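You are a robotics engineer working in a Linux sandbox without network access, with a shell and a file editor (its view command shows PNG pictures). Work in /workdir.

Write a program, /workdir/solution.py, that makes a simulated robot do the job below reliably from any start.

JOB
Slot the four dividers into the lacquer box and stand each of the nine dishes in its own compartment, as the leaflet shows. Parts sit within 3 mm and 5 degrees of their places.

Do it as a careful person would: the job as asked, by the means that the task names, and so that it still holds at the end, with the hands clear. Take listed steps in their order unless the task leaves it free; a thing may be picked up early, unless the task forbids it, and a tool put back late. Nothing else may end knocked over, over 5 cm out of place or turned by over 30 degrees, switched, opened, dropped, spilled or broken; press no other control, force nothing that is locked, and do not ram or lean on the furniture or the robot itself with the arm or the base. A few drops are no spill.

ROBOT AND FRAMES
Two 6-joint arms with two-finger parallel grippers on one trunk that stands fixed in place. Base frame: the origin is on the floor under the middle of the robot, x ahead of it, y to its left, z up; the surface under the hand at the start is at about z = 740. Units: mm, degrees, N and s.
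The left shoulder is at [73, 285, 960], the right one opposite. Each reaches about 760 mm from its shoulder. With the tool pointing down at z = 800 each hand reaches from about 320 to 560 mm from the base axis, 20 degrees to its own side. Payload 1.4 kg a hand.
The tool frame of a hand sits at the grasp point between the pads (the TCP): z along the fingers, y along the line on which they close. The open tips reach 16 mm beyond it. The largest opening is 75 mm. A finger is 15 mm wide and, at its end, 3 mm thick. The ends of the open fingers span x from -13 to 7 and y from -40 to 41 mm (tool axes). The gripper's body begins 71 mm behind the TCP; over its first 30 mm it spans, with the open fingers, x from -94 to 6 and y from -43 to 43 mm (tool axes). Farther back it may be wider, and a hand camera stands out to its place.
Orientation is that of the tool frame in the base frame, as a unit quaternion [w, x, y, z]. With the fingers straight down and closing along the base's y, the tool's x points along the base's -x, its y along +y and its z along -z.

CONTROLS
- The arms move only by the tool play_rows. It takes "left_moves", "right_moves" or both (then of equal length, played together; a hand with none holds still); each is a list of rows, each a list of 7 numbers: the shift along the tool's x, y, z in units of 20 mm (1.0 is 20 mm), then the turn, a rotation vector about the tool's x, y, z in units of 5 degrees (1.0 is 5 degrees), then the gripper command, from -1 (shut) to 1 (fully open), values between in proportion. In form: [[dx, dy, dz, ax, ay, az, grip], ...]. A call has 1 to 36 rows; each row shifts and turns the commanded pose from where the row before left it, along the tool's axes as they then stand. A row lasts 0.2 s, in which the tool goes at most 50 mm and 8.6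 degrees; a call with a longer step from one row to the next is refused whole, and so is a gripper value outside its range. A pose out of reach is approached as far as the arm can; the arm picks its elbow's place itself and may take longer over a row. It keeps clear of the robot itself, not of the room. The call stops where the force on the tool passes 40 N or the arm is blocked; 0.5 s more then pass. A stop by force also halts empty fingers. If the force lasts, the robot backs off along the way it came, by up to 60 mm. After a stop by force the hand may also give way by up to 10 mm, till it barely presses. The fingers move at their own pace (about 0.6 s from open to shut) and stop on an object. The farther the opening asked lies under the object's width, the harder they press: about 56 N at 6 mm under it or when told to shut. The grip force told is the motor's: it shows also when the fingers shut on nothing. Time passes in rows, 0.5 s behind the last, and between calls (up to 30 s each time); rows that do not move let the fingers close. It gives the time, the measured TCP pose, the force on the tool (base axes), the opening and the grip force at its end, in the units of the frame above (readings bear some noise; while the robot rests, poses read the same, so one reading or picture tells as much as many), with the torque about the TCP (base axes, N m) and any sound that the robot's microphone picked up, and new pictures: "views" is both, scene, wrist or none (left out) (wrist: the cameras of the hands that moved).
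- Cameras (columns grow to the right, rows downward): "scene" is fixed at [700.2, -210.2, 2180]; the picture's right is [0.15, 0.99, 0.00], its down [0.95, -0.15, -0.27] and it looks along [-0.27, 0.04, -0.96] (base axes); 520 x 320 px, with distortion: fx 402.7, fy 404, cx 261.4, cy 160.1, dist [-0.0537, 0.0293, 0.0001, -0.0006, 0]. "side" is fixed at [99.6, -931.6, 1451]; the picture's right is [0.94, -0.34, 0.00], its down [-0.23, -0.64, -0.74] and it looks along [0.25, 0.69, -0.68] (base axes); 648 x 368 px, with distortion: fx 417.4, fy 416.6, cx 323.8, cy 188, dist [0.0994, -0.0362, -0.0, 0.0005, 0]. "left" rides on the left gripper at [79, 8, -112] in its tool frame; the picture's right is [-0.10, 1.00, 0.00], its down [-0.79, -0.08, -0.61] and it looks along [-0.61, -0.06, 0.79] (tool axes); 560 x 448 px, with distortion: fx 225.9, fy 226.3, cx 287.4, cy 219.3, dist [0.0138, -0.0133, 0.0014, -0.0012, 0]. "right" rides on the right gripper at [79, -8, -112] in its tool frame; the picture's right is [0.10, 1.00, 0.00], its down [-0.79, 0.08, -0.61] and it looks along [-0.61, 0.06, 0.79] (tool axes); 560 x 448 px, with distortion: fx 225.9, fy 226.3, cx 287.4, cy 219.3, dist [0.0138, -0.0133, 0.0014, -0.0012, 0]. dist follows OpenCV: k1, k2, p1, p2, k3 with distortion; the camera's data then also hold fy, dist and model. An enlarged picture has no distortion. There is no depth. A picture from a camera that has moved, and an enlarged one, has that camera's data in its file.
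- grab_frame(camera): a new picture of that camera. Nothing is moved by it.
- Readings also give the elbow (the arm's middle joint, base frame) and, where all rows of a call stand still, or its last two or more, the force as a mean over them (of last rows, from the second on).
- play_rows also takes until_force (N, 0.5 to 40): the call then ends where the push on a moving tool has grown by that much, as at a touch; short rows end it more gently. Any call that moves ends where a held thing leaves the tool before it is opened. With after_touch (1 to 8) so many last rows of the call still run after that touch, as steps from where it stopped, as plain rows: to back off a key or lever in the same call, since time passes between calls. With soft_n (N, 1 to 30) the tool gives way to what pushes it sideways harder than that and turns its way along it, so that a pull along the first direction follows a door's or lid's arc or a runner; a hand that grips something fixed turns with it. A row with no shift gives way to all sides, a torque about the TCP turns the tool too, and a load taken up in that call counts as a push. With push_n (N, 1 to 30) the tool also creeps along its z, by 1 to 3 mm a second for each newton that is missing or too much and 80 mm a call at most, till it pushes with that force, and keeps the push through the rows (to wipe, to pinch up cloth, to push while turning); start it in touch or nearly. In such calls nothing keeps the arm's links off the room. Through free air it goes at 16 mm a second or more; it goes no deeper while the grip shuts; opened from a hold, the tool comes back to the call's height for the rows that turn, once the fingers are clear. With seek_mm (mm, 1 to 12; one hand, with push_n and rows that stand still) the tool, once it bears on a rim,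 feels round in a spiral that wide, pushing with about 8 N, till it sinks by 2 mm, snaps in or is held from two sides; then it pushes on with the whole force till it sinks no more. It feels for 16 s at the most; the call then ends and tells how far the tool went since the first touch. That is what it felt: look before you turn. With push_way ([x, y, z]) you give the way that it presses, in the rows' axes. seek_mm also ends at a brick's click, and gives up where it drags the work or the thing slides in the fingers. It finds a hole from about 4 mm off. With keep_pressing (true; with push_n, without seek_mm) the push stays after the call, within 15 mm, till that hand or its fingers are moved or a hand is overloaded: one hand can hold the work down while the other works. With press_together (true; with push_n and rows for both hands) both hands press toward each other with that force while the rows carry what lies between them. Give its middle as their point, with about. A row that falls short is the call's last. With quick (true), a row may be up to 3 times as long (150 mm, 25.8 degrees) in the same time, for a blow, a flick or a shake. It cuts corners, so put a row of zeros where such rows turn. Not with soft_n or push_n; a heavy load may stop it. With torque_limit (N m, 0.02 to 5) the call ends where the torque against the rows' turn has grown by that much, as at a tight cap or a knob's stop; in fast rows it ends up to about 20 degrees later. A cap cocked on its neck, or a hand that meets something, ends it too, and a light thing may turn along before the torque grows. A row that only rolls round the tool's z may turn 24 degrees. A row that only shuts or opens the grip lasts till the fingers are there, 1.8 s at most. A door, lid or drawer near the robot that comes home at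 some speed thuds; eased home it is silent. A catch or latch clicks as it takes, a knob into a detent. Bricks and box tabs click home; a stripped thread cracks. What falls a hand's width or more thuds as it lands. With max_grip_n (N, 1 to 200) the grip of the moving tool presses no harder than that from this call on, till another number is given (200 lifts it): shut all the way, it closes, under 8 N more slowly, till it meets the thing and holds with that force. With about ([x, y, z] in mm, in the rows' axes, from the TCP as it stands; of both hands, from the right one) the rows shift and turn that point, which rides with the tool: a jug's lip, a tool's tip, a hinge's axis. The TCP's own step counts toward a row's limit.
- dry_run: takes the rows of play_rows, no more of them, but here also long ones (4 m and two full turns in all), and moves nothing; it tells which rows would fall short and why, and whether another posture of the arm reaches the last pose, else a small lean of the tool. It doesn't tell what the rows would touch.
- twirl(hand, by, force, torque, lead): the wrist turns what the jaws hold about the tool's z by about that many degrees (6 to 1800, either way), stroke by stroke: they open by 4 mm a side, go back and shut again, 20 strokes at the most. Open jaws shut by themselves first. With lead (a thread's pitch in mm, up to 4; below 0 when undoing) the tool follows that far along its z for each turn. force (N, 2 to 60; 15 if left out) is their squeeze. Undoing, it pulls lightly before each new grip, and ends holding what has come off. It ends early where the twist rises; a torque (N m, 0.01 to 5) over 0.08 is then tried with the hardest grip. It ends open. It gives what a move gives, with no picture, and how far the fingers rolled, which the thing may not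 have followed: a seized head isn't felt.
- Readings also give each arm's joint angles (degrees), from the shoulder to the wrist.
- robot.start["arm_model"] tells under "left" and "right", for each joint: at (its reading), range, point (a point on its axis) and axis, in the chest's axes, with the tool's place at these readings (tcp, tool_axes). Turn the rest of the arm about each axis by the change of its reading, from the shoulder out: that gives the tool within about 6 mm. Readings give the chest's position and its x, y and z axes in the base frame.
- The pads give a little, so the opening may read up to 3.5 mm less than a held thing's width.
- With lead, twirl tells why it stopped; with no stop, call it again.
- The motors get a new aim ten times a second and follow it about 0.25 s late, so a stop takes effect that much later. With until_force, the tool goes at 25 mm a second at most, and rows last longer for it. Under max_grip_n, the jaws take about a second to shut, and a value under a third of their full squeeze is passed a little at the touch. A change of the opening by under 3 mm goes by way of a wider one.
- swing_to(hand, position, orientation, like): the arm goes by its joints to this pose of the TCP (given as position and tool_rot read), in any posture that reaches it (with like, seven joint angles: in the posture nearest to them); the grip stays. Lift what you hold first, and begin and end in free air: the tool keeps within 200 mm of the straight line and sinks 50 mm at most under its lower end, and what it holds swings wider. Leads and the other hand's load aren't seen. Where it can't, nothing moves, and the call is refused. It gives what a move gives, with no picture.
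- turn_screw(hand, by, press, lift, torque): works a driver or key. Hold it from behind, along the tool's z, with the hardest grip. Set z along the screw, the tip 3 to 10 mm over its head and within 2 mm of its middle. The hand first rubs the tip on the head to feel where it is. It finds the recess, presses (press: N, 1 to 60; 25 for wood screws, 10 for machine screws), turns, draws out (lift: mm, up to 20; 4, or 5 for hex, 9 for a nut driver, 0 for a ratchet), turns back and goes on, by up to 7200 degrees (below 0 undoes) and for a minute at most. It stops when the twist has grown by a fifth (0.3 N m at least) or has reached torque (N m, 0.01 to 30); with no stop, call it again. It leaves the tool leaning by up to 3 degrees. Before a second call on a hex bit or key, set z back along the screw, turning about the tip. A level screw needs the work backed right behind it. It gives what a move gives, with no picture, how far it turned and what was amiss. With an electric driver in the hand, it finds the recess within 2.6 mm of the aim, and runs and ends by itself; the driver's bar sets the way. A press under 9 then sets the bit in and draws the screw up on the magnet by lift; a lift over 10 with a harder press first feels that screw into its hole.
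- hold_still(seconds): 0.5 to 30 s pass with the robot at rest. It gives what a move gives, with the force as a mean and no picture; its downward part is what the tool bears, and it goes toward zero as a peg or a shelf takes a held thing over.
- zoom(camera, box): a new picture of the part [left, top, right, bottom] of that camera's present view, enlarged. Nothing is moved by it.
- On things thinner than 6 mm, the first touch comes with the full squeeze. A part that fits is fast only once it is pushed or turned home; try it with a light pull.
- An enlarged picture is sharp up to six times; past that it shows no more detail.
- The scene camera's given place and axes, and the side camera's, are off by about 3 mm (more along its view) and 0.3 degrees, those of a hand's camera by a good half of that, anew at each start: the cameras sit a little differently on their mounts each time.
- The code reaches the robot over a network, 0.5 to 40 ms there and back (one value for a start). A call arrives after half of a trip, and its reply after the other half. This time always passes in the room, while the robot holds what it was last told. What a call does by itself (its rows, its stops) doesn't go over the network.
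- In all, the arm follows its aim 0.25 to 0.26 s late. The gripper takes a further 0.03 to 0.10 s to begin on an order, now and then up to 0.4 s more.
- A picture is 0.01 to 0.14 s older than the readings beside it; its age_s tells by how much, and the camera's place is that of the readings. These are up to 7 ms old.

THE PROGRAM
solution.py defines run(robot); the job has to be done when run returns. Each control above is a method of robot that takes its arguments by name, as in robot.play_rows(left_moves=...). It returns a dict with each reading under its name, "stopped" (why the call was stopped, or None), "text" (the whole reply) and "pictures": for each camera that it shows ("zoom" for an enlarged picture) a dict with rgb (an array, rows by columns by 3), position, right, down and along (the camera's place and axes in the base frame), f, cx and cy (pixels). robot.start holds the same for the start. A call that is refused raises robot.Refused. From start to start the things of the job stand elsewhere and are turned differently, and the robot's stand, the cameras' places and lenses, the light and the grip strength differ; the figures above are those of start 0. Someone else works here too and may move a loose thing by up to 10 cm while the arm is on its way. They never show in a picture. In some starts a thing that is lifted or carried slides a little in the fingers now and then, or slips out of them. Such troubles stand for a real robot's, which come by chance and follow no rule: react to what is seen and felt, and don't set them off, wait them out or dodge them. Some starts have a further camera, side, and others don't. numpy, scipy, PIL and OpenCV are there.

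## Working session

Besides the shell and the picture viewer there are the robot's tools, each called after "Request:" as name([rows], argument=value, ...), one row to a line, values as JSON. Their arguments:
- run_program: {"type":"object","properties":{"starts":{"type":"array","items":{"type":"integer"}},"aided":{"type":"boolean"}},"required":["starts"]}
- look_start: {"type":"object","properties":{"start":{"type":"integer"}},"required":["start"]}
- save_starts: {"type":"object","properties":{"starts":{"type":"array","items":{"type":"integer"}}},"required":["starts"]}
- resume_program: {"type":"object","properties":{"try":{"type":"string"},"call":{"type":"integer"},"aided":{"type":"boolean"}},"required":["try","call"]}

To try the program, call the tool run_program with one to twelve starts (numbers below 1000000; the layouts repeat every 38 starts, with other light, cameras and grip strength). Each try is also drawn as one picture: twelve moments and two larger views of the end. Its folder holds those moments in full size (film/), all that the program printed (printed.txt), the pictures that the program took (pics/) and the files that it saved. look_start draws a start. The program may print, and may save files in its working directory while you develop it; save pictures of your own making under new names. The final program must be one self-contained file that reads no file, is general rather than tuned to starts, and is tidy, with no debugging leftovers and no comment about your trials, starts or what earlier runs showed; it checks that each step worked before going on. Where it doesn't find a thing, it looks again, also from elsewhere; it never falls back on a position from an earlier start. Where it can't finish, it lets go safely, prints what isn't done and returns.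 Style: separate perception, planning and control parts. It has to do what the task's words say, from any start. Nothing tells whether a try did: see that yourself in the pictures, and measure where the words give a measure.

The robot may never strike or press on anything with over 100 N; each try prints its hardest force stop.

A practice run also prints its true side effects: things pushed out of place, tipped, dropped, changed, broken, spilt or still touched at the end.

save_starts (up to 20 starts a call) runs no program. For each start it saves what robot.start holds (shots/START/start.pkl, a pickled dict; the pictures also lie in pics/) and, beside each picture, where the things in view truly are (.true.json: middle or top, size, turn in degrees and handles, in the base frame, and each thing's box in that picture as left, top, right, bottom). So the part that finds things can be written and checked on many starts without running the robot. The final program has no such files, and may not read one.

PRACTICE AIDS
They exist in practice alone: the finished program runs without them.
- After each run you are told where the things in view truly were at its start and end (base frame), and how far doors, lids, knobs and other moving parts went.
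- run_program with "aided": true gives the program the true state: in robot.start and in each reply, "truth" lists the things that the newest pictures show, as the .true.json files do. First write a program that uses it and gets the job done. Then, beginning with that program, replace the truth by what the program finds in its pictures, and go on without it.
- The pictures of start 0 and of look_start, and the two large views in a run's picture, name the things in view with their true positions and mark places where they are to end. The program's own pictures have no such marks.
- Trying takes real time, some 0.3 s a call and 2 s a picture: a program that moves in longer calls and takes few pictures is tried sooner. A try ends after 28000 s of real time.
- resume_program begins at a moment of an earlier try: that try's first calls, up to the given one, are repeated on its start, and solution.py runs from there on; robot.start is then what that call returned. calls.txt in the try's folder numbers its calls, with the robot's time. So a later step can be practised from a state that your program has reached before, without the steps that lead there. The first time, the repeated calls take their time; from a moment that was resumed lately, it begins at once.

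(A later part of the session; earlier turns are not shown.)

```bash
cd /workdir; cat src/p4_plan.py | sed -n 300,550p
```

```text
    tools = corner @ pose(rotation=turn(np.outer((-14, -10, -6), Y))) @ inv(corner) @ tool
    gaps = clearance(tools, hand_balls(model.side, 2 * BAR_SIDE), layout.solids(model))
    return next(iter(tools[np.isfinite(strain(model, tools)) & (gaps > 4)]), tool)


def entry_pose(depth, gap, aside, slope, swing):
    """A divider on its way in, in its slot's frame: its low corner is depth under the rim and gap from the wall."""
    return pose((gap - BOX_INNER, aside, BOX_TOP - BOX_FLOOR - depth), turn((0, -slope, swing))) @ pose(X * BAR_HALF)


def between_pads(part, height):
    """A part's pose in the tool's frame once the pads have closed on it at this height and set it straight."""
    up = unit(part[:3, 2] * [1, 0, 1])
    return pose(apply(part, Z * height) * [1, 0, 1] - up * height, np.column_stack([np.cross(Y, up), Y, up]))


# How a divider stands in its slot's frame when one end or both have stayed on the rim.
HIGH_STANDS = [pose(Z * height, turn(Y * slope)) for height, slope in ((12, 5.6), (12, -5.6), (23, 0))]

# A divider is held near one end, so that the camera looks straight down on that end and its slot; by a clip, high up.
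BAR_GRASPS = [Grasp(hand_pose((-offset, 0, height), lean=lean, pad=8 * Z),
                    ((lean + 5) / 22) ** 2 + ((offset - 55) / 25) ** 2 + (height - 17) / 4)
              for lean in range(-15, 46, 5) for offset in (55, 62, 69, 78, 90, 106)
              for height in ((17, 22) if offset < BAR_CLIP[0][0] else (22,))]

# For drawing a far dish nearer, it is held so that it lengthens the arm.
RAKE_GRASPS = [Grasp(hand_pose((-offset, 0, 17), lean=lean, pad=8 * Z), (lean / 18) ** 2)
               for lean in range(35, 56, 5) for offset in (62, 69, 78)]

# One that has fallen over is held by its edges, with the fingertips.
EDGE_GRASPS = [Grasp(BAR_MIDDLE @ pose(rotation=turn(X * roll)) @ hand_pose(-Z * BAR_SIDE, yaw, lean, pad=16 * Z),
                     (lean / 20) ** 2, edgewise=True)
               for roll in (-90, 90) for yaw in (0, 180) for lean in range(-20, 41, 10)]
# Where that hand may hold it nearly upright for the other.
OFFERS = np.array([pose((x, y, TABLE_Z + 90), turn(Z * yaw) @ turn(X * roll)) for x, y, yaw, roll
                   in itertools.product((360, 420, 480), range(-180, 181, 60), range(0, 360, 20), (-15, 15))])

# A dish is held across its middle. Fingertips alone draw a far one nearer, and a banked hand reaches under the plate.
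DISH_GRASPS = ([Grasp(hand_pose(height * Z, lean=lean, pad=8 * Z), (lean / 28) ** 2 + (height - 26) / 4)
                for lean in range(-25, 51, 5) for height in (26, 31)]
               + [Grasp(hand_pose((5 - short, 0, height), lean=lean, pad=(3, 0, 16)),
                        cost + (short / 4.5) ** 3, False, short)
                  for lean, height, cost in ((50, 26, 7), (56, 26, 8), (59, 28, 9), (62, 30, 10), (64, 33, 12))
                  for short in range(0, 10, 3)]
               + [Grasp(hand_pose(height * Z, lean=lean, bank=bank, pad=8 * Z), (bank / 8) ** 2 + height / 8, False)
                  for lean in (-40, -30, -20) for bank in (-20, 0, 20) for height in (28, 35)])
BAR_WAYS = (58 * Z, 58 * Z - 12 * X)
DISH_WAYS = (50 * Z, 50 * Z - 12 * X, 36 * Z + 36 * X)


def bar_stations(model, layout, place, grasps, opening, spins=(np.eye(4), HALF_TURN)):
    return stations(model, layout, place, grasps, np.array(spins), BAR_WAYS, hand_balls(model.side, opening))


def plan_bar(models, layout, index, slot):
    """The best way to take one of the standing dividers for this slot, or None."""
    moves, bar = [], layout.racked[index][1]
    afterwards = replace(layout, racked=layout.racked[:index] + layout.racked[index + 1:])
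    for side, model in models.items():
        pick_costs, picks = bar_stations(model, layout, bar, BAR_GRASPS, BAR_OPENING)
        costs = 0.5 * pick_costs + bar_stations(model, afterwards, layout.box @ slot, BAR_GRASPS, BAR_RELEASE)[0]
        moves += [Move(side, grasp, pick, grasp.cost + cost)
                  for grasp, pick, cost in zip(BAR_GRASPS, picks, costs) if np.isfinite(cost)]
    return min(moves, key=lambda move: move.cost, default=None)


def in_line(first, second):
    """Whether two frames lie along the same divider."""
    return abs((inv(first) @ second)[1, 3]) < 15 and abs(first[:3, 0] @ second[:3, 0]) > np.cos(np.radians(4))


def squared(bar):
    """The pose of a divider if it lay flat or stood straight."""
    roll = (np.degrees(np.arctan2(bar[2, 2], bar[2, 1])) + 45) % 90 - 45
    return bar @ BAR_MIDDLE @ pose(rotation=turn(X * roll)) @ inv(BAR_MIDDLE)


def plan_fallen_bar(models, layout, bar):
    """The best way to pick up a divider that lies on its side, or None."""
    moves = []
    for side, model in models.items():
        costs, picks = bar_stations(model, layout, bar, EDGE_GRASPS, BAR_TOP + 2, (np.eye(4),))
        moves += [Move(side, grasp, pick, grasp.cost + cost)
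                  for grasp, pick, cost in zip(EDGE_GRASPS, picks, costs) if np.isfinite(cost)]
    return min(moves, key=lambda move: move.cost, default=None)


def plan_handover(giver, taker, layout, load, slot):
    """Where one arm best holds a divider upright, and how the other takes it for this slot; or None."""
    tools, plans = OFFERS @ load.grasp.tool, []
    clear = clearance(tools, hand_balls(giver.side, EDGE_OPENING), layout.solids(giver)) > 8
    costs = np.where(clear, strain(giver, tools) + strain(giver, tools @ pose(-50 * Z)), np.inf)
    for index in np.argsort(costs)[:40]:
        both = replace(layout, racked=layout.racked + [(load.name, OFFERS[index])], other_hand=tools[index])
        move = plan_bar({taker.side: taker}, both, len(layout.racked), slot)
        if move and np.isfinite(costs[index]):
            plans.append((costs[index] + move.cost, tools[index], move))
    return min(plans, key=lambda plan: plan[0])[1:] if plans else None


def dish_stations(model, layout, name, dish, grasps, rolls=(0,)):
    """The pads may take a dish from any side. A fallen one may stay somewhat askew, as it then tips onto its foot."""
    fallen, balls = tilt_of(dish) > FALLEN, hand_balls(model.side, DISH_OPENING)
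    skews = range(-26, 27, 13) if fallen else (0,)
    yaws, rolls, skews = np.array(list(itertools.product(range(-180, 180, 10), rolls, skews))).T
    turns = (dish[:3, :3] if fallen else np.eye(3)) @ turn(np.outer(yaws, Z)) @ turn(np.outer(rolls + skews, Y))
    costs = (skews / 13) ** 2
    if fallen:
        balls = np.concatenate([balls, hand_balls(model.side, 2 * DISH_RADIUS + 2)])
        camera_heights = np.array([grasp.tool[:3, :3] @ HAND_CAMERA for grasp in grasps]) @ turns[:, 2].T
        costs = costs + (np.maximum(60 - camera_heights, 0) / 20) ** 2
    spins = pose(DISH_MIDDLE, turns) @ pose(-DISH_MIDDLE)
    return stations(model, layout, upright(dish), grasps, spins, DISH_WAYS, balls, name, costs)


def plan_rest(model, layout, load, places):
    """The first of these places where the hand can put its load down, turned to suit the hand, and the way there."""
    for place in places:
        if load.name in CELLS:
            place = upright(place)
            (put,) = dish_stations(model, layout, load.name, place, [load.grasp])[1]
        else:
            (put,) = bar_stations(model, layout, place, [load.grasp], load.free_width)[1]
        if put:
            return place @ put.spin, put.way
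    return None


def plan_righting(model, layout, load, place):
    """The grasp by which a held dish is best brought here. It changes only if the dish would not tip onto its foot."""
    if tilt_of(load.grasp.tool @ load.pose) < 30:
        return load.grasp
    grasps = [load.grasp] + [grasp for grasp in DISH_GRASPS if grasp.firm]
    tilts = np.array([tilt_of(grasp.tool @ load.pose) + 4 * (grasp is not load.grasp) for grasp in grasps])
    return grasps[np.argmin(tilts + dish_stations(model, layout, load.name, place, grasps)[0])]


def plan_dish(models, layout, name, rests=()):
    """The first of the cheapest moves that bring a dish to its compartment, by way of these resting places, or None."""
    places = [layout.dishes[name], layout.box @ CELLS[name], *rests]
    if not layout.has_room(name, places[1]):
        return None
    holding = np.array([grasp.cost for grasp in DISH_GRASPS])
    loose = np.array([not grasp.firm for grasp in DISH_GRASPS])
    points = np.array([place[:3, 3] for place in places])
    lengths = np.linalg.norm(points[:, None] - points, axis=-1)[..., None]
    effort = 5 + holding + lengths * np.where(loose, 0.04, 0.002) + 15 * (layout.in_box(points)[:, None] & loose)
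    effort[:, 1] += holding
    if layout.is_far(name):
        effort[0, 1] = np.inf
    sides, steps, picks = list(models), [], []
    for side in sides:
        costs, chosen = zip(*(dish_stations(models[side], layout, name, place, DISH_GRASPS) for place in places))
        steps.append(0.6 * np.array(costs)[:, None] + costs + effort)
        picks.append(chosen[0])
    steps = np.stack(steps, 2)
    totals, onward = dijkstra(steps.min((2, 3)).T, indices=1, return_predecessors=True)
    if onward[0] < 0:
        return None
    hand, index = np.unravel_index(steps[0, onward[0]].argmin(), steps.shape[2:])
    stopover = places[onward[0]] if onward[0] > 1 else None
    return Move(sides[hand], DISH_GRASPS[index], picks[hand][index], totals[0], stopover)


def plan_turning(models, layout, name):
    """For a dish that cannot be righted as it lies: a move that lays it on its side within easy reach, or None."""
    moves = []
    for side, model in models.items():
        pick_costs, picks = dish_stations(model, layout, name, layout.dishes[name], DISH_GRASPS, rolls=(-90, 90))
        for rest in layout.rests(name, pose(ARM_ROOT[side] + 340 * X))[:4]:
            costs = pick_costs + dish_stations(model, layout, name, rest, DISH_GRASPS)[0]
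            moves += [Move(side, grasp, pick, grasp.cost + cost, rest)
                      for grasp, pick, cost in zip(DISH_GRASPS, picks, costs) if np.isfinite(cost)]
    return min(moves, key=lambda move: move.cost, default=None)


def strokes(model, layout, name):
    """The clear ways for a slanting divider to push a dish along a spiral toward the arm, and where it then stands."""
    root, solids = ARM_ROOT[model.side], layout.solids(model, name)
    outward = layout.dishes[name][:3, 3] - root
    reach = np.hypot(*outward[:2])
    for side, slant, gain, slope in itertools.product((-1, 1), range(10, 36, 5), (20, 30, 40), (3, 8, 13)):
        gains = np.linspace(-RAKE_RUN_UP * np.sin(np.radians(slant)), gain, 8)
        bearings = bearing(outward) + side * np.degrees(gains / reach) / np.tan(np.radians(slant))
        rays = pose(root + Z * outward, turn(np.outer(bearings, Z)))
        dishes = rays @ pose(np.outer(reach - gains, X), turn(Z * side * slant))
        bars = dishes @ pose((25, -side * (DISH_RADIUS + BAR_SIDE), 12), turn(Y * slope)) @ pose(-X * BAR_HALF)
        if (layout.on_table(dishes[-1, :3, 3], -60) and clearance(raised(dishes[1:], 5), DISH_BALLS, solids).min() > 3
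                and clearance(bars, EDGE_BALLS, solids).min() > 3):
            yield bars, dishes[-1]


def plan_rake(models, layout, name):
    """The best way to take the last divider out of the box and draw a far dish nearer with it, or None."""
    moves, bar = [], layout.box @ layout.filled[-1][1]
    holding = np.array([grasp.cost for grasp in DISH_GRASPS])
    for side, model in models.items():
        pick_costs, picks = bar_stations(model, layout, bar, RAKE_GRASPS, BAR_OPENING)
        balls, solids = hand_balls(side, 2 * BAR_SIDE), layout.solids(model)
        for stroke, place in strokes(model, layout, name):
            costs = pick_costs + [grasp.cost + strain(model, stroke @ grasp.tool).max() for grasp in RAKE_GRASPS]
            clear = [index for index in np.argsort(costs) if np.isfinite(costs[index])
                     and clearance(stroke @ RAKE_GRASPS[index].tool, balls, solids).min() > 3]
            for index in clear[:1]:
                afterwards = (dish_stations(model, layout, name, place, DISH_GRASPS)[0] + holding).min()
                moves.append(Move(side, RAKE_GRASPS[index], picks[index], costs[index] + afterwards, place, stroke))
    return min((move for move in moves if np.isfinite(move.cost)), key=lambda move: move.cost, default=None)


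def glide(model, start, end, arch=0.0, held=None, pace=1.0):
    """Postures from one to another, one a row. The tool's height changes evenly, and a held part keeps its tilt."""
    first, last = model.tool(start), model.tool(end)
    rows = max(np.abs(end - start).max() / 4, np.linalg.norm((last - first)[:3, 3]) / 25, arch / 8) / pace
    shares = np.sin(np.linspace(0, np.pi / 2, int(rows + np.sqrt(rows)) + 3)[1:]) ** 2
    path = start + np.outer(shares, end - start)
    if rows * pace < 3:
        return path
    for joints, share in zip(path[:-1], shares):
        tool, righting = model.tool(joints), np.zeros(3)
        rise = first[2, 3] + share * (last - first)[2, 3] + arch * np.sin(np.pi * share) ** 0.6 - tool[2, 3]
        if held is not None:
            up = unit(((first + share * (last - first)) @ held)[:3, 2])
            righting = np.degrees(np.cross((tool @ held)[:3, 2], up))
        free = [1, 3, 4, 5]
        joints[free] += np.linalg.solve(joint_jacobian(model.tool, joints)[2:, free], [rise, *righting])
    return np.clip(path, JOINT_MIN + 1, JOINT_MAX - 1)


def route(model, start, end, balls, solids, held=None):
    """The plainest path between two postures that keeps clear, or None."""
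    def gaps(path):
        return clearance(np.array([model.tool(joints) for joints in path]), balls, solids)

    needed = min(3.0, gaps([start, end]).min() - 1)
    for arch in (0, 15, 35, 70):
        path = glide(model, start, end, arch, held)
        if gaps(path).min() >= needed:
            return path
    for share, (shoulder, elbow) in itertools.product((0.5, 0.0, 1.0), ((15, 100), (10, 85), (25, 75))):
        via = start + share * (end - start)
        via[1:4] = shoulder, elbow, min(via[1:4].sum() - shoulder - elbow, 86)
        path = np.concatenate([glide(model, start, via, 0, held), glide(model, via, end, 0, held)])
        if gaps(path).min() >= needed:
            return path
    return None
```

```bash
cd /workdir; cat src/p0_base.py; cat src/p5_arm.py
```

```text
"""Fill the New Year box: four dividers into their slots, then nine dishes into their compartments.

The fixed camera gives the layout of the table. The hand cameras give the true pose of the hand, the box and
the held part, by fitting the known shapes to edges in the picture, and every fine move is closed over them.
Lengths are in mm, angles in degrees, poses are 4 x 4 matrices.
"""
import itertools
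from dataclasses import dataclass, field, replace
from functools import partial

import cv2
import numpy as np
from scipy.optimize import least_squares
from scipy.sparse.csgraph import dijkstra
from scipy.spatial.transform import Rotation

# ======================================================================================================
# The parts, the robot and plain geometry
# ======================================================================================================

TABLE_Z, TRAY_Z = 740.0, 744.0
WORK_AREA = ((60, -720), (980, 620))
WALL_Y = 660.0                              # the wall on the robot's left is no nearer than this

# The box's frame lies in the middle of its underside, with x toward the back row.
BOX_OUTER, BOX_INNER, BOX_LINER = 122.55, 119.2, 115.7
BOX_TOP, BOX_FLOOR = 30.0, 7.0
SLOT_AT, SLOT_HALF = 39.5, 2.8

# A divider's frame lies in the middle of its lower edge, with x along it.
BAR_HALF, BAR_SIDE, BAR_TOP = 118.5, 2.5, 23.0
NOTCH_MOUTH = 4.9
BAR_CLIP = ((78, -7, 0), (100, 7, 9))       # the tray holds each end in such a clip

# A dish's frame lies in the middle of its foot.
DISH_RADIUS, DISH_MOUTH, DISH_RIM, DISH_TOP = 25.7, 22.7, 35.5, 40.0
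DISH_HIP, DISH_FOOT = (24.3, 7.7), (19.0, 0.2)      # radius and height of the wall's lower edge and of the foot ring
DISH_MIDDLE = np.array([0.0, 0.0, 26.0])            # where the pads take it
DISH_WEIGHT = 0.8
FALLEN = 8.0                                        # tilted by more than this, it does not stand on its foot

# The leaflet's frame lies in the middle of its lower edge, with x toward its back.
LEAFLET_HALF, LEAFLET_LENGTH, LEAFLET_LEAN = 210.0, 297.0, 30.0

# The arm: first axis, shoulder offset, upper arm, forearm (with its crank), wrist link and wrist centre to TCP.
ARM_ROOT = {"left": np.array([60.0, 300.0, 960.0]), "right": np.array([60.0, -300.0, 960.0])}
SHOULDER, UPPER_ARM, FOREARM, CRANK, WRIST = 20.0, 264.0, 252.24, 13.76, 74.0
WRIST_TO_TCP = np.array([44.0, 0.0, 166.33])
JOINT_MIN = np.array([-148.0, -88.0, CRANK, -88.0, -88.0, -118.0])
JOINT_MAX = np.array([148.0, 118.0, 175.0, 88.0, 88.0, 118.0])
TOOL_DOWN = np.diag([-1.0, 1.0, -1.0])
FULL_OPENING = 75.0
HAND_CAMERA = np.array([82.0, 0.0, -116.0])
ARM_PLATE = ((-65, -420, 833), (166, 420, 893))     # the arms stand on it; the robot keeps 9 mm clear of it

# A finger in sections, from its tip up: z, least x and thickness. Its edge toward the camera is straight.
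FINGER = np.array([[16, -6, 3], [0, -22, 6], [-20, -45, 12], [-45, -95, 21], [-57, -95, 24]], float)
FINGER_FRONT = 6.5

X, Y, Z = np.eye(3)
inv = np.linalg.inv


def turn(vector):
    """Rotation matrices from rotation vectors."""
    return Rotation.from_rotvec(np.array(vector, float), degrees=True).as_matrix()


def turn_of(matrix):
    """The rotation vector of a rotation or a pose."""
    return Rotation.from_matrix(np.array(matrix[..., :3, :3])).as_rotvec(degrees=True)


def pose(position=(0, 0, 0), rotation=np.eye(3)):
    position = np.asarray(position, float)
    result = np.zeros(np.broadcast_shapes(position.shape[:-1], rotation.shape[:-2]) + (4, 4))
    result[..., :3, :3], result[..., :3, 3], result[..., 3, 3] = rotation, position, 1.0
    return result


def level_pose(position, yaw):
    return pose(position, turn(Z * yaw))


def nudge(step):
    """The pose for a small shift and turn, given as six numbers."""
    return pose(step[:3], turn(step[3:6]))


def raised(frame, height):
    return pose(Z * height) @ frame


def apply(frame, points):
    return np.asarray(points, float) @ frame[:3, :3].T + frame[:3, 3]


def bearing(vector):
    return np.degrees(np.arctan2(vector[1], vector[0]))


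def yaw_of(frame):
    return bearing(frame[:3, 0])


def tilt_of(frame):
    return np.degrees(np.arccos(np.clip(frame[2, 2], -1, 1)))


def distance(first, second):
    return np.linalg.norm((first - second)[:3, 3])


def upright(dish):
    """The pose of a dish if it were set upright about its middle."""
    return pose(apply(dish, DISH_MIDDLE) - DISH_MIDDLE)


def unit(vectors):
    return vectors / (np.linalg.norm(vectors, axis=-1, keepdims=True) + 1e-12)


def circle(count):
    angles = np.arange(count) * 2 * np.pi / count
    return np.stack([np.cos(angles), np.sin(angles), 0 * angles], -1)


def forward(side, joints):
    """The tool's pose for the joints: swing, shoulder, elbow, wrist pitch, wrist side, roll."""
    swing, shoulder, elbow, pitch, sideways, roll = joints
    links = np.radians([shoulder, shoulder + elbow - CRANK, shoulder + elbow + pitch])
    lengths = np.array([UPPER_ARM, FOREARM, WRIST])
    plane, nod, tip, spin = turn([Z * swing, Y * (shoulder + elbow + pitch - 180), X * sideways, Z * roll])
    wrist = ARM_ROOT[side] + plane @ [SHOULDER + lengths @ np.sin(links), 0, lengths @ np.cos(links)]
    rotation = plane @ nod @ tip @ spin @ TOOL_DOWN
    return pose(wrist + rotation @ WRIST_TO_TCP, rotation)


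def inverse(side, tool):
    """The joints for one or many tool poses; NaN where the arm is too short."""
    wrist = tool[..., :3, 3] - tool[..., :3, :3] @ WRIST_TO_TCP - ARM_ROOT[side]
    swing = np.arctan2(wrist[..., 1], wrist[..., 0])
    hand = turn(-np.degrees(swing)[..., None] * Z) @ tool[..., :3, :3] @ TOOL_DOWN
    nod = np.arctan2(hand[..., 0, 2], hand[..., 2, 2])
    sideways = -np.arcsin(np.clip(hand[..., 1, 2], -1, 1))
    roll = np.arctan2(hand[..., 1, 0], hand[..., 1, 1])
    out = np.hypot(wrist[..., 0], wrist[..., 1]) - SHOULDER + WRIST * np.sin(nod)
    up = wrist[..., 2] + WRIST * np.cos(nod)
    cosine = (out ** 2 + up ** 2 - UPPER_ARM ** 2 - FOREARM ** 2) / (2 * UPPER_ARM * FOREARM)
    bend = np.arccos(np.where(np.abs(cosine) <= 1, cosine, np.nan))
    shoulder = np.arctan2(out, up) - np.arctan2(FOREARM * np.sin(bend), UPPER_ARM + FOREARM * np.cos(bend))
    elbow = bend + np.radians(CRANK)
    return np.degrees(np.stack([swing, shoulder, elbow, nod - shoulder - elbow + np.pi, sideways, roll], -1))


def twist(start, end):
    """The shift and the turn, in base axes, that lead from one pose to another."""
    return np.concatenate([end[:3, 3] - start[:3, 3], turn_of(end[:3, :3] @ start[:3, :3].T)])


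def joint_jacobian(place, joints):
    here = place(joints)
    return np.stack([twist(here, place(joints + 0.01 * axis)) for axis in np.eye(6)], 1) / 0.01
# ======================================================================================================
# Control: one arm
# ======================================================================================================

class Trouble(Exception):
    """A step did not work out."""


def enlarged(robot, camera, corner, size):
    return View(robot.zoom(camera=camera, box=[int(edge) for edge in (*corner, *(corner + size))])["pictures"]["zoom"])


class ArmModel:
    """Where the tool truly is at given joint readings: joint offsets, and small shifts of root and tool."""

    DOUBT = np.array([2.0] * 6 + [10.0] * 3 + [1.5] * 3 + [0.3] * 3)
    NOISE = np.array([1.0] * 3 + [0.25] * 3)

    def __init__(self, side):
        self.side = side
        self.setbacks = []      # postures in which the present step went wrong; the next try takes others
        self.forget()

    def forget(self):
        self.errors, self.sightings = np.zeros(len(self.DOUBT)), []
        self.base = np.eye(4)       # where the robot stands by this arm's readings, in the fixed camera's terms

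    def tool(self, joints, errors=None):
        errors = self.errors if errors is None else errors
        return pose(errors[6:9]) @ forward(self.side, joints + errors[:6]) @ nudge(errors[9:])

    def joints(self, tool):
        return inverse(self.side, pose(-self.errors[6:9]) @ tool @ inv(nudge(self.errors[9:]))) - self.errors[:6]

    @property
    def least_elbow(self):
        """The more the hand's pitch differs from its reading, the sooner a straighter elbow gains no more reach."""
        return min(25 + 3 * abs(self.errors[1:4].sum()), 44)

    def reaches(self, tool):
        joints = self.joints(tool)
        return np.all((joints > JOINT_MIN) & (joints < JOINT_MAX + 1)) and joints[2] > self.least_elbow - 4

    def stretched(self, tool, farther):
        """The pose, moved along the pads: outward by up to so much, or a little inward if the arm is too short."""
        along = unit(np.cross(tool[:3, 1], Z))
        outward = along * np.sign(along @ (tool[:3, 3] - ARM_ROOT[self.side]))
        tools = pose(np.outer(np.arange(farther, -5, -0.5), outward)) @ tool
        return tools[np.argmax(self.joints(tools)[:, 2] > self.least_elbow)]

    def learn(self, joints, tool):
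        def misfit(errors):
            return np.concatenate([twist(self.tool(at, errors), seen) / self.NOISE for at, seen in self.sightings]
                                  + [errors / self.DOUBT])

        self.sightings.append((joints, tool))
        self.errors = least_squares(misfit, self.errors, loss="soft_l1", f_scale=2.0, max_nfev=8).x
        shifts = [(seen - forward(self.side, at))[:3, 3] for at, seen in self.sightings]
        self.base = pose(np.mean(shifts, 0) * [1, 1, 0])


class Arm:
    """Moves one arm by its joints, leaning on each by its friction, and takes its hand's pictures."""

    FRICTION = np.array([0.39, 0.57, 0.48, 0.44, 0.53, 0.44])    # how far a moving joint trails its command,
    REACH_FRICTION = np.array([0, 0.85, 0, 0, 0, 0]) / 1000      # and how much farther for each mm of reach
    SCATTER = np.array([0.05, 0.13, 0.28, 0.12, 0.09, 0.09])     # how far it may still land from its aim
    STIFFNESS = np.array([1400.0] * 3 + [175.0] * 3)             # N mm for each degree
    JOINT_SETS = np.array(list(itertools.product((False, True), repeat=6))[1:])

    def __init__(self, robot, side):
        self.robot, self.side, self.model = robot, side, ArmModel(side)
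        self.opening, self.mount = FULL_OPENING, None
        self.weight, self.droop = 0.0, np.zeros(6)
        self._read(robot.start)
        self.command = forward(side, self.joints)

    def _read(self, reply):
        """Keep a reply's readings. The joints are sharpened with the pose that is read beside them."""
        sign = -1 if self.side == "left" else 1
        told = np.delete(reply[f"{self.side}_joint angles"], 2)
        joints = (told - [0, 0, 0, 0, 90, 0]) * [sign, 1, 1, 1, -sign, -sign]
        rotation = Rotation.from_quat(np.roll(reply[f"{self.side}_tool_rot"], -1)).as_matrix()
        weights = 0.04 / np.array([0.2] * 3 + [0.08] * 3)
        jacobian = joint_jacobian(lambda at: forward(self.side, at), joints) * weights[:, None]
        misfit = twist(forward(self.side, joints), pose(reply[f"{self.side}_position"], rotation)) * weights
        self.joints = joints + np.linalg.solve(jacobian.T @ jacobian + np.eye(6), jacobian.T @ misfit)
        self.width, self.force = reply[f"{self.side}_gripper_width"], np.array(reply[f"{self.side}_wrist_force"])

    @property
    def tool(self):
        return self.model.tool(self.joints)

    def take_stock(self):
        """Swing up a little in free air. This fixes the commanded pose, from which all rows count."""
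        joints = np.clip(self.joints - [0, 2, 0, -2, 0, 0], JOINT_MIN + [1, 1, 12, 1, 1, 1], JOINT_MAX - 2)
        goal = forward(self.side, joints)
        self._read(self.robot.swing_to(hand=self.side, position=goal[:3, 3].tolist(),
                                       orientation=np.roll(Rotation.from_matrix(goal[:3, :3]).as_quat(), 1).tolist()))
        self.command = goal

    def _rows_to(self, joints):
        goal = forward(self.side, np.clip(joints, JOINT_MIN + [1, 1, 4, 0.3, 1, 0.3], JOINT_MAX - 0.3))
        step = inv(self.command) @ goal
        count = int(max(np.linalg.norm(step[:3, 3]) / 48, np.linalg.norm(turn_of(step)) / 8.2)) + 1
        spin, grip = turn_of(step) / count, float(np.clip(2 * self.opening / FULL_OPENING - 1, -1, 1))
        self.command = goal
        return [(turn(-spin * k) @ step[:3, 3] / count / 20).tolist() + (spin / 5).tolist() + [grip]
                for k in range(count)]

    def _play(self, rows, **options):
        for first in range(0, len(rows), 36):
            reply = self.robot.play_rows(**{f"{self.side}_moves": rows[first:first + 36]}, **options)
            self._read(reply)
            short = [text for name, text in reply.items() if name.startswith(f"{self.side} hand out of reach")]
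            if reply["stopped"] or short:
                self.command = forward(self.side, self.joints)
                raise Trouble(f"the {self.side} arm was stopped: {reply['stopped'] or short[0]}")

    def _order(self, joints, leaning=0.0):
        """The command under which the joints come to this posture, leaning this way on their friction."""
        place = partial(forward, self.side)
        reach = np.hypot(*(place(joints)[:3, 3] - ARM_ROOT[self.side])[:2])
        bearing = self.weight * np.degrees(joint_jacobian(place, joints)[2]) / self.STIFFNESS
        return joints + self.droop + bearing + leaning * (self.FRICTION + reach * self.REACH_FRICTION)

    def follow(self, path):
        """Pass through postures, one a row, then wait and take the lean off the joints so that they stay."""
        rows, aim, leaning = [], self.joints, np.zeros(6)
        for joints in path:
            leaning, aim = np.clip(leaning + (joints - aim) / 0.03, -1, 1), joints
            rows += self._rows_to(self._order(aim, leaning))
        self._play(rows + [row for share in (1, 1, 0) for row in self._rows_to(self._order(aim, share * leaning))])

    def sweep(self, path):
        """Follow a path through free air. What each joint then falls short of its aim tells of its droop."""
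        moving = np.abs(path[-1] - self.joints) > 1
        self.follow(path)
        self.droop += 0.15 * np.clip(path[-1] - self.joints, -0.7, 0.7) * moving

    def miss(self, goal, focus):
        """How far a frame that rides on the tool is from where the goal would put it, in that frame's axes."""
        return twist(np.eye(4), inv(goal @ focus) @ self.tool @ focus)

    def posture(self, goal, focus, slack, joint_sets=JOINT_SETS):
        """Joints that bring the focus to the goal. Rough joints stay still where smoother ones can make up for them."""
        if not self.model.reaches(goal):
            raise Trouble(f"the {self.side} arm cannot reach there")
        ideal, undo = self.model.joints(goal), inv(goal @ focus)
        jacobian = joint_jacobian(lambda at: undo @ self.model.tool(at) @ focus, ideal) / np.array(slack)[:, None]
        choices = []
        for moving in joint_sets:
            off = np.where(moving, 0, self.joints - ideal)
            off[moving] = np.linalg.lstsq(jacobian[:, moving], -jacobian @ off, rcond=None)[0]
            left = np.abs(jacobian @ off)
            choices.append(((left.max() > 0.7, left @ left + ((jacobian * self.SCATTER * moving) ** 2).sum()), off))
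        return ideal + min(choices, key=lambda choice: choice[0])[1]

    def step(self, goal, focus=np.eye(4), slack=(1, 1, 1, 0.5, 0.5, 0.5), pace=0.5):
        self.follow(glide(self.model, self.joints, self.posture(goal, focus, slack), pace=pace))

    def feel_along(self, goals, focus, slack):
        """Pass through nearby poses in touch with something. The elbow, the roughest joint, takes no part."""
        self.follow([self.posture(goal, focus, slack, [np.arange(6) != 2]) for goal in goals])

    def settle(self, goal, focus, slack, tries=5):
        """Step toward the goal until the readings put the focus within its slack."""
        for _ in range(tries):
            if np.all(np.abs(self.miss(goal, focus)) <= slack):
                break
            self.step(goal, focus, slack)

    def align(self, sight, focus, slack, looks=3):
        """Settle on the goal that sight() gives from a new picture, until a picture shows the focus there."""
        for _ in range(looks):
            goal = sight()
            if np.all(np.abs(self.miss(goal, focus)) <= slack):
                break
            self.settle(goal, focus, 0.75 * np.array(slack), tries=4)
        return goal

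    def grip(self, opening, **limit):
        self.opening = opening
        self._play([row for _ in range(3) for row in self._rows_to(self._order(self.joints))], **limit)

    def look(self):
        """A picture from the hand's camera, placed by the arm's model, with the gripper blanked out."""
        view = View(self.robot.grab_frame(camera=self.side)["pictures"][self.side])
        if self.mount is None:
            fingers = partial(finger_outline, opening=self.opening)
            fit = fit_shape(view, fingers, self.tool, (2, 2, 2, 0.2, 0.2, 0.2), view.pose)
            if not fit.holds(0.7):
                raise Trouble(f"the {self.side} hand's camera does not show the fingers")
            self.mount = inv(fit.pose) @ view.pose
        view.pose = self.tool @ self.mount
        view.hidden = view.covered([apply(self.model.base, PLATE_HULL), *gripper_solids(self.tool, self.width + 1)], 2)
        return view

    def look_closer(self, view, points):
        """The part of a view from the present posture that shows these points, enlarged."""
        pixels = view.project(points)
        size = view.size * np.clip(((np.ptp(pixels, axis=0) + 12) / view.size).max(), 1 / 6, 1)
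        corner = np.clip((pixels.max(0) + pixels.min(0) - size) / 2, 0, view.size - size)
        close = enlarged(self.robot, self.side, corner, size)
        close.pose = view.pose @ inv(view.given) @ close.given
        close.hidden = close.covered(gripper_solids(self.tool, self.width + 1), 6)
        return close
```

```bash
cd /workdir; cat dev/trace.py; cat dev/t123.py; cat dev/t36.py; cat dev/sum2.sh; cat dev/ov.sh
```

```text
import pickle, sys, traceback
wrap=lambda a,p=360.:(a+p/2)%p-p/2
np.set_printoptions(precision=2,suppress=True,linewidth=200)
LOG=[]; STATE={'truth':[],'calls':0}
def packed(v):
    r,d,a,p=v.pose[:3].T
    return dict(png=cv2.imencode('.jpg',v.rgb.clip(0,255).astype(np.uint8)[...,::-1],[cv2.IMWRITE_JPEG_QUALITY,98,cv2.IMWRITE_JPEG_SAMPLING_FACTOR,cv2.IMWRITE_JPEG_SAMPLING_FACTOR_444])[1],position=p,right=r,down=d,along=a,f=v.focal[0],fy=v.focal[1],cx=v.centre[0],cy=v.centre[1],dist=v.distortion)
class Spy:
    def __init__(s,r): s.r=r; s.start=r.start; s.Refused=r.Refused
    def __getattr__(s,n):
        def f(**k):
            STATE['calls']+=1
            r=getattr(s.r,n)(**k)
            if n in('grab_frame','zoom'): STATE['truth']=r.get('truth',[])
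            odd={a:b for a,b in r.items() if 'sound' in a or 'hear' in a or 'micro' in a}
            if odd or r.get('stopped'): print('   !!',STATE['calls'],odd,r.get('stopped'))
            return r
        return f
def wrapm(cls,name,before=None,after=None):
    g=getattr(cls,name,None)
    if g is None: return
    def f(self,*a,**k):
        if before: before(self,*a,**k)
        r=g(self,*a,**k)
        if after: after(self,r,*a,**k)
        return r
    setattr(cls,name,f)
def _view(self,v,*a,**k):
    J=STATE['job']; A=self if isinstance(self,Arm) else J.arm; v.index=len(LOG)
    LOG.append(dict(view=packed(v),wrist=isinstance(self,Arm),side=A.side,tool=A.tool,joints=A.joints,width=A.width,truth=STATE['truth'],held=J.load and J.load.pose,fits=[],call=STATE['calls'],filled=list(J.layout.filled),dishes=dict(J.layout.dishes),box=J.layout.box,racked=list(J.layout.racked),leaflet=J.layout.leaflet,errors={s:m.errors for s,m in J.models.items()}))
wrapm(Arm,'look',after=_view); wrapm(Arm,'look_closer',after=_view); wrapm(Job,'table_view',after=_view); wrapm(Job,'box_view',after=_view)
_fit=fit_shape
def fit_shape(view,outline,guess,doubt,pivot=None,hidden=None):
    f=_fit(view,outline,guess,doubt,pivot,hidden); n=getattr(outline,'func',outline).__name__; kw=getattr(outline,'keywords',{})
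    if hasattr(view,'index'):
        e=LOG[view.index]; e['fits'].append(dict(name=n,kw=pickle.loads(pickle.dumps(kw)),guess=guess,doubt=doubt,pivot=pivot,pose=f.pose,share=f.share,hidden=cv2.imencode('.png',view.hidden if hidden is None else hidden)[1] if e['wrist'] else None))
        P=guess if pivot is None else pivot
        if e['wrist']: print('   #%d c%d %s %.2f/%d'%(view.index,e['call'],n[:-8],f.share,f.count),twist(np.eye(4),inv(P)@f.pose@inv(guess)@P))
    return f
_stray=fit_stray_dish
def fit_stray_dish(view,name,point,floor):
    i=view.index; del view.index; r=_stray(view,name,point,floor); view.index=i
    T={t['name']:t for t in STATE['truth']}.get(name+' dish',{})
    print(' STRAY #%d'%i,name,point,None if r is None else (apply(r,20*Z),round(tilt_of(r)),r[:3,2]),T.get('centre'),T.get('tilt'))
    if r is not None: LOG[i]['fits'].append(dict(name='dish_outline',kw={},pose=r,share=1))
    return r
def _st0(self,*a,**k): STATE['q']=self.joints
def _st1(self,r,goal,focus=np.eye(4),*a,**k): print('      step',self.joints-STATE['q'],'miss',self.miss(goal,focus),'F',self.force.round())
wrapm(Arm,'step',_st0,_st1)
wrapm(Arm,'grip',after=lambda s,r,o,*a,**k:print('   grip',o,'->',s.width))
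wrapm(Job,'calibrate',after=lambda s,r:[print('CAL',m.side,len(m.sightings),m.errors) for m in s.models.values()])
wrapm(Arm,'feel_along',_st0,lambda s,r,goals,focus,*a:_st1(s,r,goals[-1],focus))
def _mv(m): return m and 'spin %d '%tilt_of(m.pick.spin)+'%s lean %d cost %.1f firm %d yaw %d at %s via %s'%(m.side,round(np.degrees(np.arcsin(m.grasp.tool[0,2]))),m.cost,m.grasp.firm,yaw_of(m.pick.spin),apply(m.grasp.tool,8*Z),None if m.stopover is None else m.stopover[:3,3])
def wrapf(name,after):
    g=globals()[name]
    def f(*a,**k):
        r=g(*a,**k); after(r,*a,**k); return r
    globals()[name]=f
wrapf('plan_bar',lambda r,*a:print(' PLAN',_mv(r))); wrapf('plan_dish',lambda r,*a:print(' PLAN',_mv(r))); wrapf('plan_rake',lambda r,*a:print(' PLAN rake',_mv(r),r and (r.stroke[[0,-1],:3,3].ravel(),round(yaw_of(r.stroke[0])),round(tilt_of(r.stroke[0])))))
wrapm(Job,'put_aside',before=lambda s,**k:print('PUT_ASIDE'))
for _n in ('deliver_bar','hand_over'): wrapm(Job,_n,before=lambda s,*a,_n=_n:print(_n.upper(),s.load.name,'c%d'%STATE['calls']))
for _n in ('rake_dish','fetch_bar','fetch_dish','deliver_dish','inspect_bar','search_dish','search_bar','examine','fetch_fallen_bar','examine_strips'):
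    wrapm(Job,_n,before=lambda s,k,*a,_n=_n:print(_n.upper(),k,'c%d'%STATE['calls']))
wrapm(Job,'insert_bar',after=lambda s,r,*a:print(' INSERTED',r))
def _off(L,n): o=inv(L.box@CELLS[n])@L.dishes[n]; return '%s %s %.1f'%(n,o[:3,3],tilt_of(o))
def _true(n):
    T={t['name']:t for t in STATE['truth']}
    if n+' dish' not in T or 'lacquer box' not in T: return ''
    b=T['lacquer box']; return 'true %s'%(apply(inv(level_pose(b['centre'],wrap(b['yaw'],90))@CELLS[n]),T[n+' dish']['centre'])[:2])
wrapm(Job,'deliver_dish',after=lambda s,r,n:print(' STOOD',_off(s.layout,n),_true(n)) if not s.load else print('TROUBLE c%d TURNED'%STATE['calls']))
wrapm(Job,'survey',after=lambda s,r:print('SURVEY #%d c%d box'%(len(LOG)-1,STATE['calls']),s.layout.box[:2,3],'%.1f'%yaw_of(s.layout.box),'bars',len(s.layout.racked),'+',len(s.layout.filled),'dishes',len(s.layout.dishes),'placed',len(s.layout.placed),'leaflet',s.layout.leaflet is not None,*['|'+n[:4]+str((inv(s.layout.box@CELLS[n])@d)[:2,3].round(1)) for n,d in s.layout.dishes.items() if s.layout.in_box(d[:3,3])]))
def _save(s,*a):
    import copy
    STATE.setdefault('saves',{})[STATE['calls']]=copy.deepcopy(dict(layout=vars(s.layout),side=s.arm.side,arms={k:dict({a:b for a,b in vars(A).items() if a not in('robot','model')},model=vars(A.model)) for k,A in s.arms.items()}))
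wrapm(Job,'rake_dish',before=_save); wrapm(Job,'fetch_bar',before=_save); wrapm(Job,'fetch_dish',before=_save)
wrapm(Job,'__init__',before=lambda s,*a:STATE.update(job=s))
wrapm(Trouble,'__init__',before=lambda s,*a:print('TROUBLE c%d'%STATE['calls'],a[0][:100],STATE['job'].arm.tool[:3,3].round(),STATE['job'].arm.width))
_run=run
def run(robot):
    try: _run(Spy(robot))
    except Exception: traceback.print_exc(file=sys.stdout)
    pickle.dump(LOG,open('log.pkl','wb'))
    pickle.dump(STATE.get('saves'),open('saves.pkl','wb'))
    print(' '*3000)
_fhd=find_held_dish
def find_held_dish(view,tool,held):
    i=view.index; del view.index; r=_fhd(view,tool,held); view.index=i
    if r is not held: print(' SLID #%d'%i,apply(r,DISH_MIDDLE)-apply(held,DISH_MIDDLE),turn_of(r@inv(held)))
    return r

_ffb=fit_stray_bar
def fit_stray_bar(view,kind,strip):
    i=view.index; del view.index; r=_ffb(view,kind,strip); view.index=i
    print(' FALLEN #%d'%i,kind,strip[:3,3],round(yaw_of(strip)),None if r is None else ((r@BAR_MIDDLE)[:3,3],round(yaw_of(r),1),round(tilt_of(r))))
    if r is not None: LOG[i]['fits'].append(dict(name='bar_outline',kw=dict(kind=kind,ground=None),pose=r,share=1))
    return r
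wrapf('plan_fallen_bar',lambda r,*a:print(' PLAN fallen',_mv(r))); wrapf('plan_handover',lambda r,*a:print(' PLAN handover',r and (r[0][:3,3],_mv(r[1]))))
from t36 import *
lay,models=state('054_start183',114)
lay2=replace(lay,racked=[])
for x in (320,300,290,280,270,260,250,240,230):
    lay2.box=level_pose((x,13,740),1); out=[]
    for k,(kind,slot) in enumerate(SLOTS):
        lay2.filled=SLOTS[:k]
        out.append([round(float((bar_stations(m,lay2,lay2.box@slot,BAR_GRASPS,BAR_RELEASE)[0]+[g.cost for g in BAR_GRASPS]).min()),1) for m in models.values()])
    lay2.filled=SLOTS
    for n in ROWS[2]:
        out.append([round(float((dish_stations(m,lay2,n,lay2.box@CELLS[n],DISH_GRASPS)[0]+[g.cost for g in DISH_GRASPS]).min()),1) for m in models.values()])
    print(x,out)
print([m.base[:3,3] for m in models.values()],lay.table,lay.box[:3,3])
from lib import *
def state(run,call=None):
    S=pickle.load(open(glob.glob(f'/workdir/runs/{run}')[0]+'/saves.pkl','rb')); s=S[call or max(S)]
    lay=Layout(**s['layout']); models={}
    for k,a in s['arms'].items():
        m=ArmModel(k); vars(m).update(a['model']); m.setbacks=[]; models[k]=m
    return lay,models
if __name__=='__main__':
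    lay,models=state('023_start73',377)
    cell=lay.box@CELLS['carrot']; print(cell[:3,3],lay.dishes['carrot'][:3,3],lay.dishes['salmon roe'][:3,3],yaw_of(lay.box))
    for place in (cell,lay.dishes['carrot']):
      for s,m in models.items():
        c,st=dish_stations(m,lay,'carrot',place,DISH_GRASPS)
        print(s,[(round(np.degrees(np.arcsin(g.tool[0,2]))),g.firm,round(x,1),round(yaw_of(t.spin))) for g,x,t in zip(DISH_GRASPS,c,st) if t])
    for s,m in models.items():
      print(s)
      for lean in range(-25,16,5):
        T=np.array([pose(cell[:3,3])@hand_pose(26*Z,yaw,lean,pad=8*Z) for yaw in range(-120,121,15)])
        print(lean,' '.join('%4.0f/%-4.0f'%(a,min(b,99)) for a,b in zip(clearance(T,hand_balls(s,63),lay.solids(['carrot'])),np.maximum(strain(m,T),strain(m,pose(50*Z)@T)))))
grep -v '^   ' /workdir/runs/$1/printed.txt | grep -v '^ PLAN [sN]' | grep -v '^Setback\|^CAL\|^SURVEY\|^EXAMINE_STRIPS\|^INSPECT\|^ *$' | sed 's/np.float64//; s/array//; s/the hand.s camera does not show/NOSHOW/; s/ divider//; s/firm.*via None//' | cut -c1-${2:-110} | tr -s ' ' | tr '\n' '|' | cut -c1-${3:-2600}; echo
cd /workdir/dev; python3 ov.py $1 | sed 's/PLAI[0-9]* + PLAI[0-9]* + BLAC[0-9]* + BLAC[0-9]* +/++++/; s/All dividers and dishes are in their places/OK/' | sed -E 's/[A-Z]{3,4} ?[0-9]+ =([01]\.[0-9]) /. /g' | cut -c1-${2:-520}
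```

```bash
cd /workdir; bash dev/sum2.sh 054_start176 170 9000; ls runs/054_start176
```

```text
FETCH_BAR plain c63|DELIVER_BAR plain c79| INSERTED True|FETCH_BAR plain c98|DELIVER_BAR plain c112| INSERTED True|FETCH_BAR black c135|DELIVER_BAR black c148| INSERTED False| INSERTED False| INSERTED False|PUT_ASIDE|TROUBLE c207 the black does not go into its slot [437. 304. 830.] 13.6|FETCH_BAR black c226|DELIVER_BAR black c239| INSERTED True|FETCH_BAR black c257|DELIVER_BAR black c268| INSERTED False| INSERTED False| INSERTED False|PUT_ASIDE|TROUBLE c317 the black does not go into its slot [449. 281. 829.] 13.6|FETCH_BAR black c336|DELIVER_BAR black c349| INSERTED False| INSERTED False| INSERTED False|PUT_ASIDE|TROUBLE c406 the black does not go into its slot [449. 280. 826.] 13.9|SEARCH_BAR black c425| FALLEN #123 black [522. 306. 755.5] -2 (([523.26, 310.66, 745.75]), (-2.7), 94)|FETCH_FALLEN_BAR black c438| PLAN fallen spin 0 left lean 10 cost 1.4 |TROUBLE c446 the fingers missed the black [523. 312. 759.] 34.2|SEARCH_BAR black c459| FALLEN #127 black [522. 306. 755.5] -2 (([523.18, 311.33, 745.49]), (-2.9), 93)|FETCH_FALLEN_BAR black c471| PLAN fallen spin 0 left lean 20 cost 2.9 |TROUBLE c477 the fingers missed the black [520. 311. 758.] 34.2|SEARCH_BAR black c490| FALLEN #131 black [522. 306. 755.5] -2 (([523.88, 309.17, 745.7 ]), (-3.0), 93)|FETCH_FALLEN_BAR black c502| PLAN fallen spin 0 left lean 30 cost 4.6 |TROUBLE c508 the fingers missed the black [517. 311. 758.] 34.2|SEARCH_BAR black c521| FALLEN #135 black [522. 303. 755.5] -2 (([523.79, 308.9 , 745.67]), (-2.9), 93)|FETCH_FALLEN_BAR black c533| PLAN fallen spin 0 left lean 10 cost 6.2 |TROUBLE c539 the fingers missed the black [520. 310. 758.] 34.2|SEARCH_BAR black c552| FALLEN #139 black [522. 303. 755.5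] -2 (([524.08, 307.82, 745.93]), (-3.0), 93)|FETCH_FALLEN_BAR black c564| PLAN fallen spin 0 left lean 40 cost 6.4 |TROUBLE c570 the fingers missed the black [528. 309. 756.] 34.2|SEARCH_BAR black c583| FALLEN #143 black [522. 303. 755.5] -2 (([524.41, 306.72, 745.44]), (-3.1), 93)|FETCH_FALLEN_BAR black c595| PLAN fallen spin 0 left lean 0 cost 7.3 |TROUBLE c601 the fingers missed the black [526. 308. 758.] 34.2|SEARCH_BAR black c614| FALLEN #147 black [522. 303. 755.5] -2 (([524.06, 306.11, 745.4 ]), (-3.2), 93)|FETCH_FALLEN_BAR black c626| PLAN fallen spin 0 left lean 20 cost 8.2 |TROUBLE c632 the fingers missed the black [518. 308. 758.] 34.2|SEARCH_BAR black c645| FALLEN #151 black [522. 300. 755.5] -2 (([524.85, 304.53, 745.83]), (-3.2), 93)|FETCH_FALLEN_BAR black c657| PLAN fallen spin 0 left lean 30 cost 9.8 |TROUBLE c664 the fingers missed the black [518. 305. 758.] 34.2|SEARCH_BAR black c677| FALLEN #155 black [522. 297. 755.5] -2 (([524.97, 302.86, 745.97]), (-3.4), 93)|FETCH_FALLEN_BAR black c689| PLAN fallen spin 0 left lean 40 cost 10.8 |TROUBLE c696 the fingers missed the black [527. 304. 756.] 34.2|SEARCH_BAR black c709| FALLEN #159 black [522. 297. 755.5] -2 (([525.14, 302.51, 745.47]), (-3.3), 93)|FETCH_FALLEN_BAR black c721| PLAN fallen spin 0 left lean 10 cost 11.1 |TROUBLE c727 the fingers missed the black [522. 305. 758.] 34.2|SEARCH_BAR black c740| FALLEN #163 black [522. 297. 755.5] -2 (([524.92, 302.55, 745.58]), (-3.5), 93)|FETCH_FALLEN_BAR black c752| PLAN fallen spin 0 left lean 0 cost 12.1 |TROUBLE c758 the fingers missed the black [527. 305. 759.] 34.2|SEARCH_BAR black c771| FALLEN #167 black [522. 297. 755.5] -4 (([525.29, 302.97, 745.53]), (-3.5), 93)|FETCH_FALLEN_BAR black c783| PLAN fallen spin 0 left lean 20 cost 13.4 |TROUBLE c789 the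 fingers missed the black [521. 303. 758.] 34.2|SEARCH_BAR black c802| FALLEN #171 black [522. 297. 755.5] -4 (([525.67, 300.24, 745.39]), (-3.8), 93)|FETCH_FALLEN_BAR black c814| PLAN fallen spin 0 left lean 30 cost 15.2 |TROUBLE c820 the fingers missed the black [520. 303. 757.] 34.2|SEARCH_BAR black c833| FALLEN #175 black [525. 294. 755.5] -4 (([526.92, 299.59, 745.25]), (-3.8), 93)|FETCH_FALLEN_BAR black c845| PLAN fallen spin 0 left lean 10 cost 16.1 |TROUBLE c851 the fingers missed the black [525. 301. 758.] 34.2|SEARCH_BAR black c864| FALLEN #179 black [525. 294. 755.5] -4 (([526.59, 298.05, 745.3 ]), (-3.9), 93)|FETCH_FALLEN_BAR black c876| PLAN fallen spin 0 left lean 0 cost 17.5 |TROUBLE c883 the fingers missed the black [529. 299. 758.] 34.2|SEARCH_BAR black c896| FALLEN #183 black [522. 294. 755.5] -4 (([527.4 , 298.68, 745.77]), (-3.7), 92)|FETCH_FALLEN_BAR black c908| PLAN fallen spin 0 left lean 40 cost 15.7 |TROUBLE c915 the fingers missed the black [531. 299. 757.] 33.9|SEARCH_BAR black c928| FALLEN #187 black [522. 294. 755.5] -4 (([526.71, 297.71, 745.68]), (-3.8), 93)|FETCH_FALLEN_BAR black c940| PLAN fallen spin 0 left lean 20 cost 18.3 |TROUBLE c946 the fingers missed the black [521. 298. 758.] 34.2|Not in place: black, black bean dish, egg roll dish, kelp roll dish, fish cake dish, prawn dish, chestnut dish, lotus root dish, salmon roe dish, carrot dish|

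calls.txt
film
film.png
log.pkl
pics
printed.txt
saves.pkl
solution.py
```

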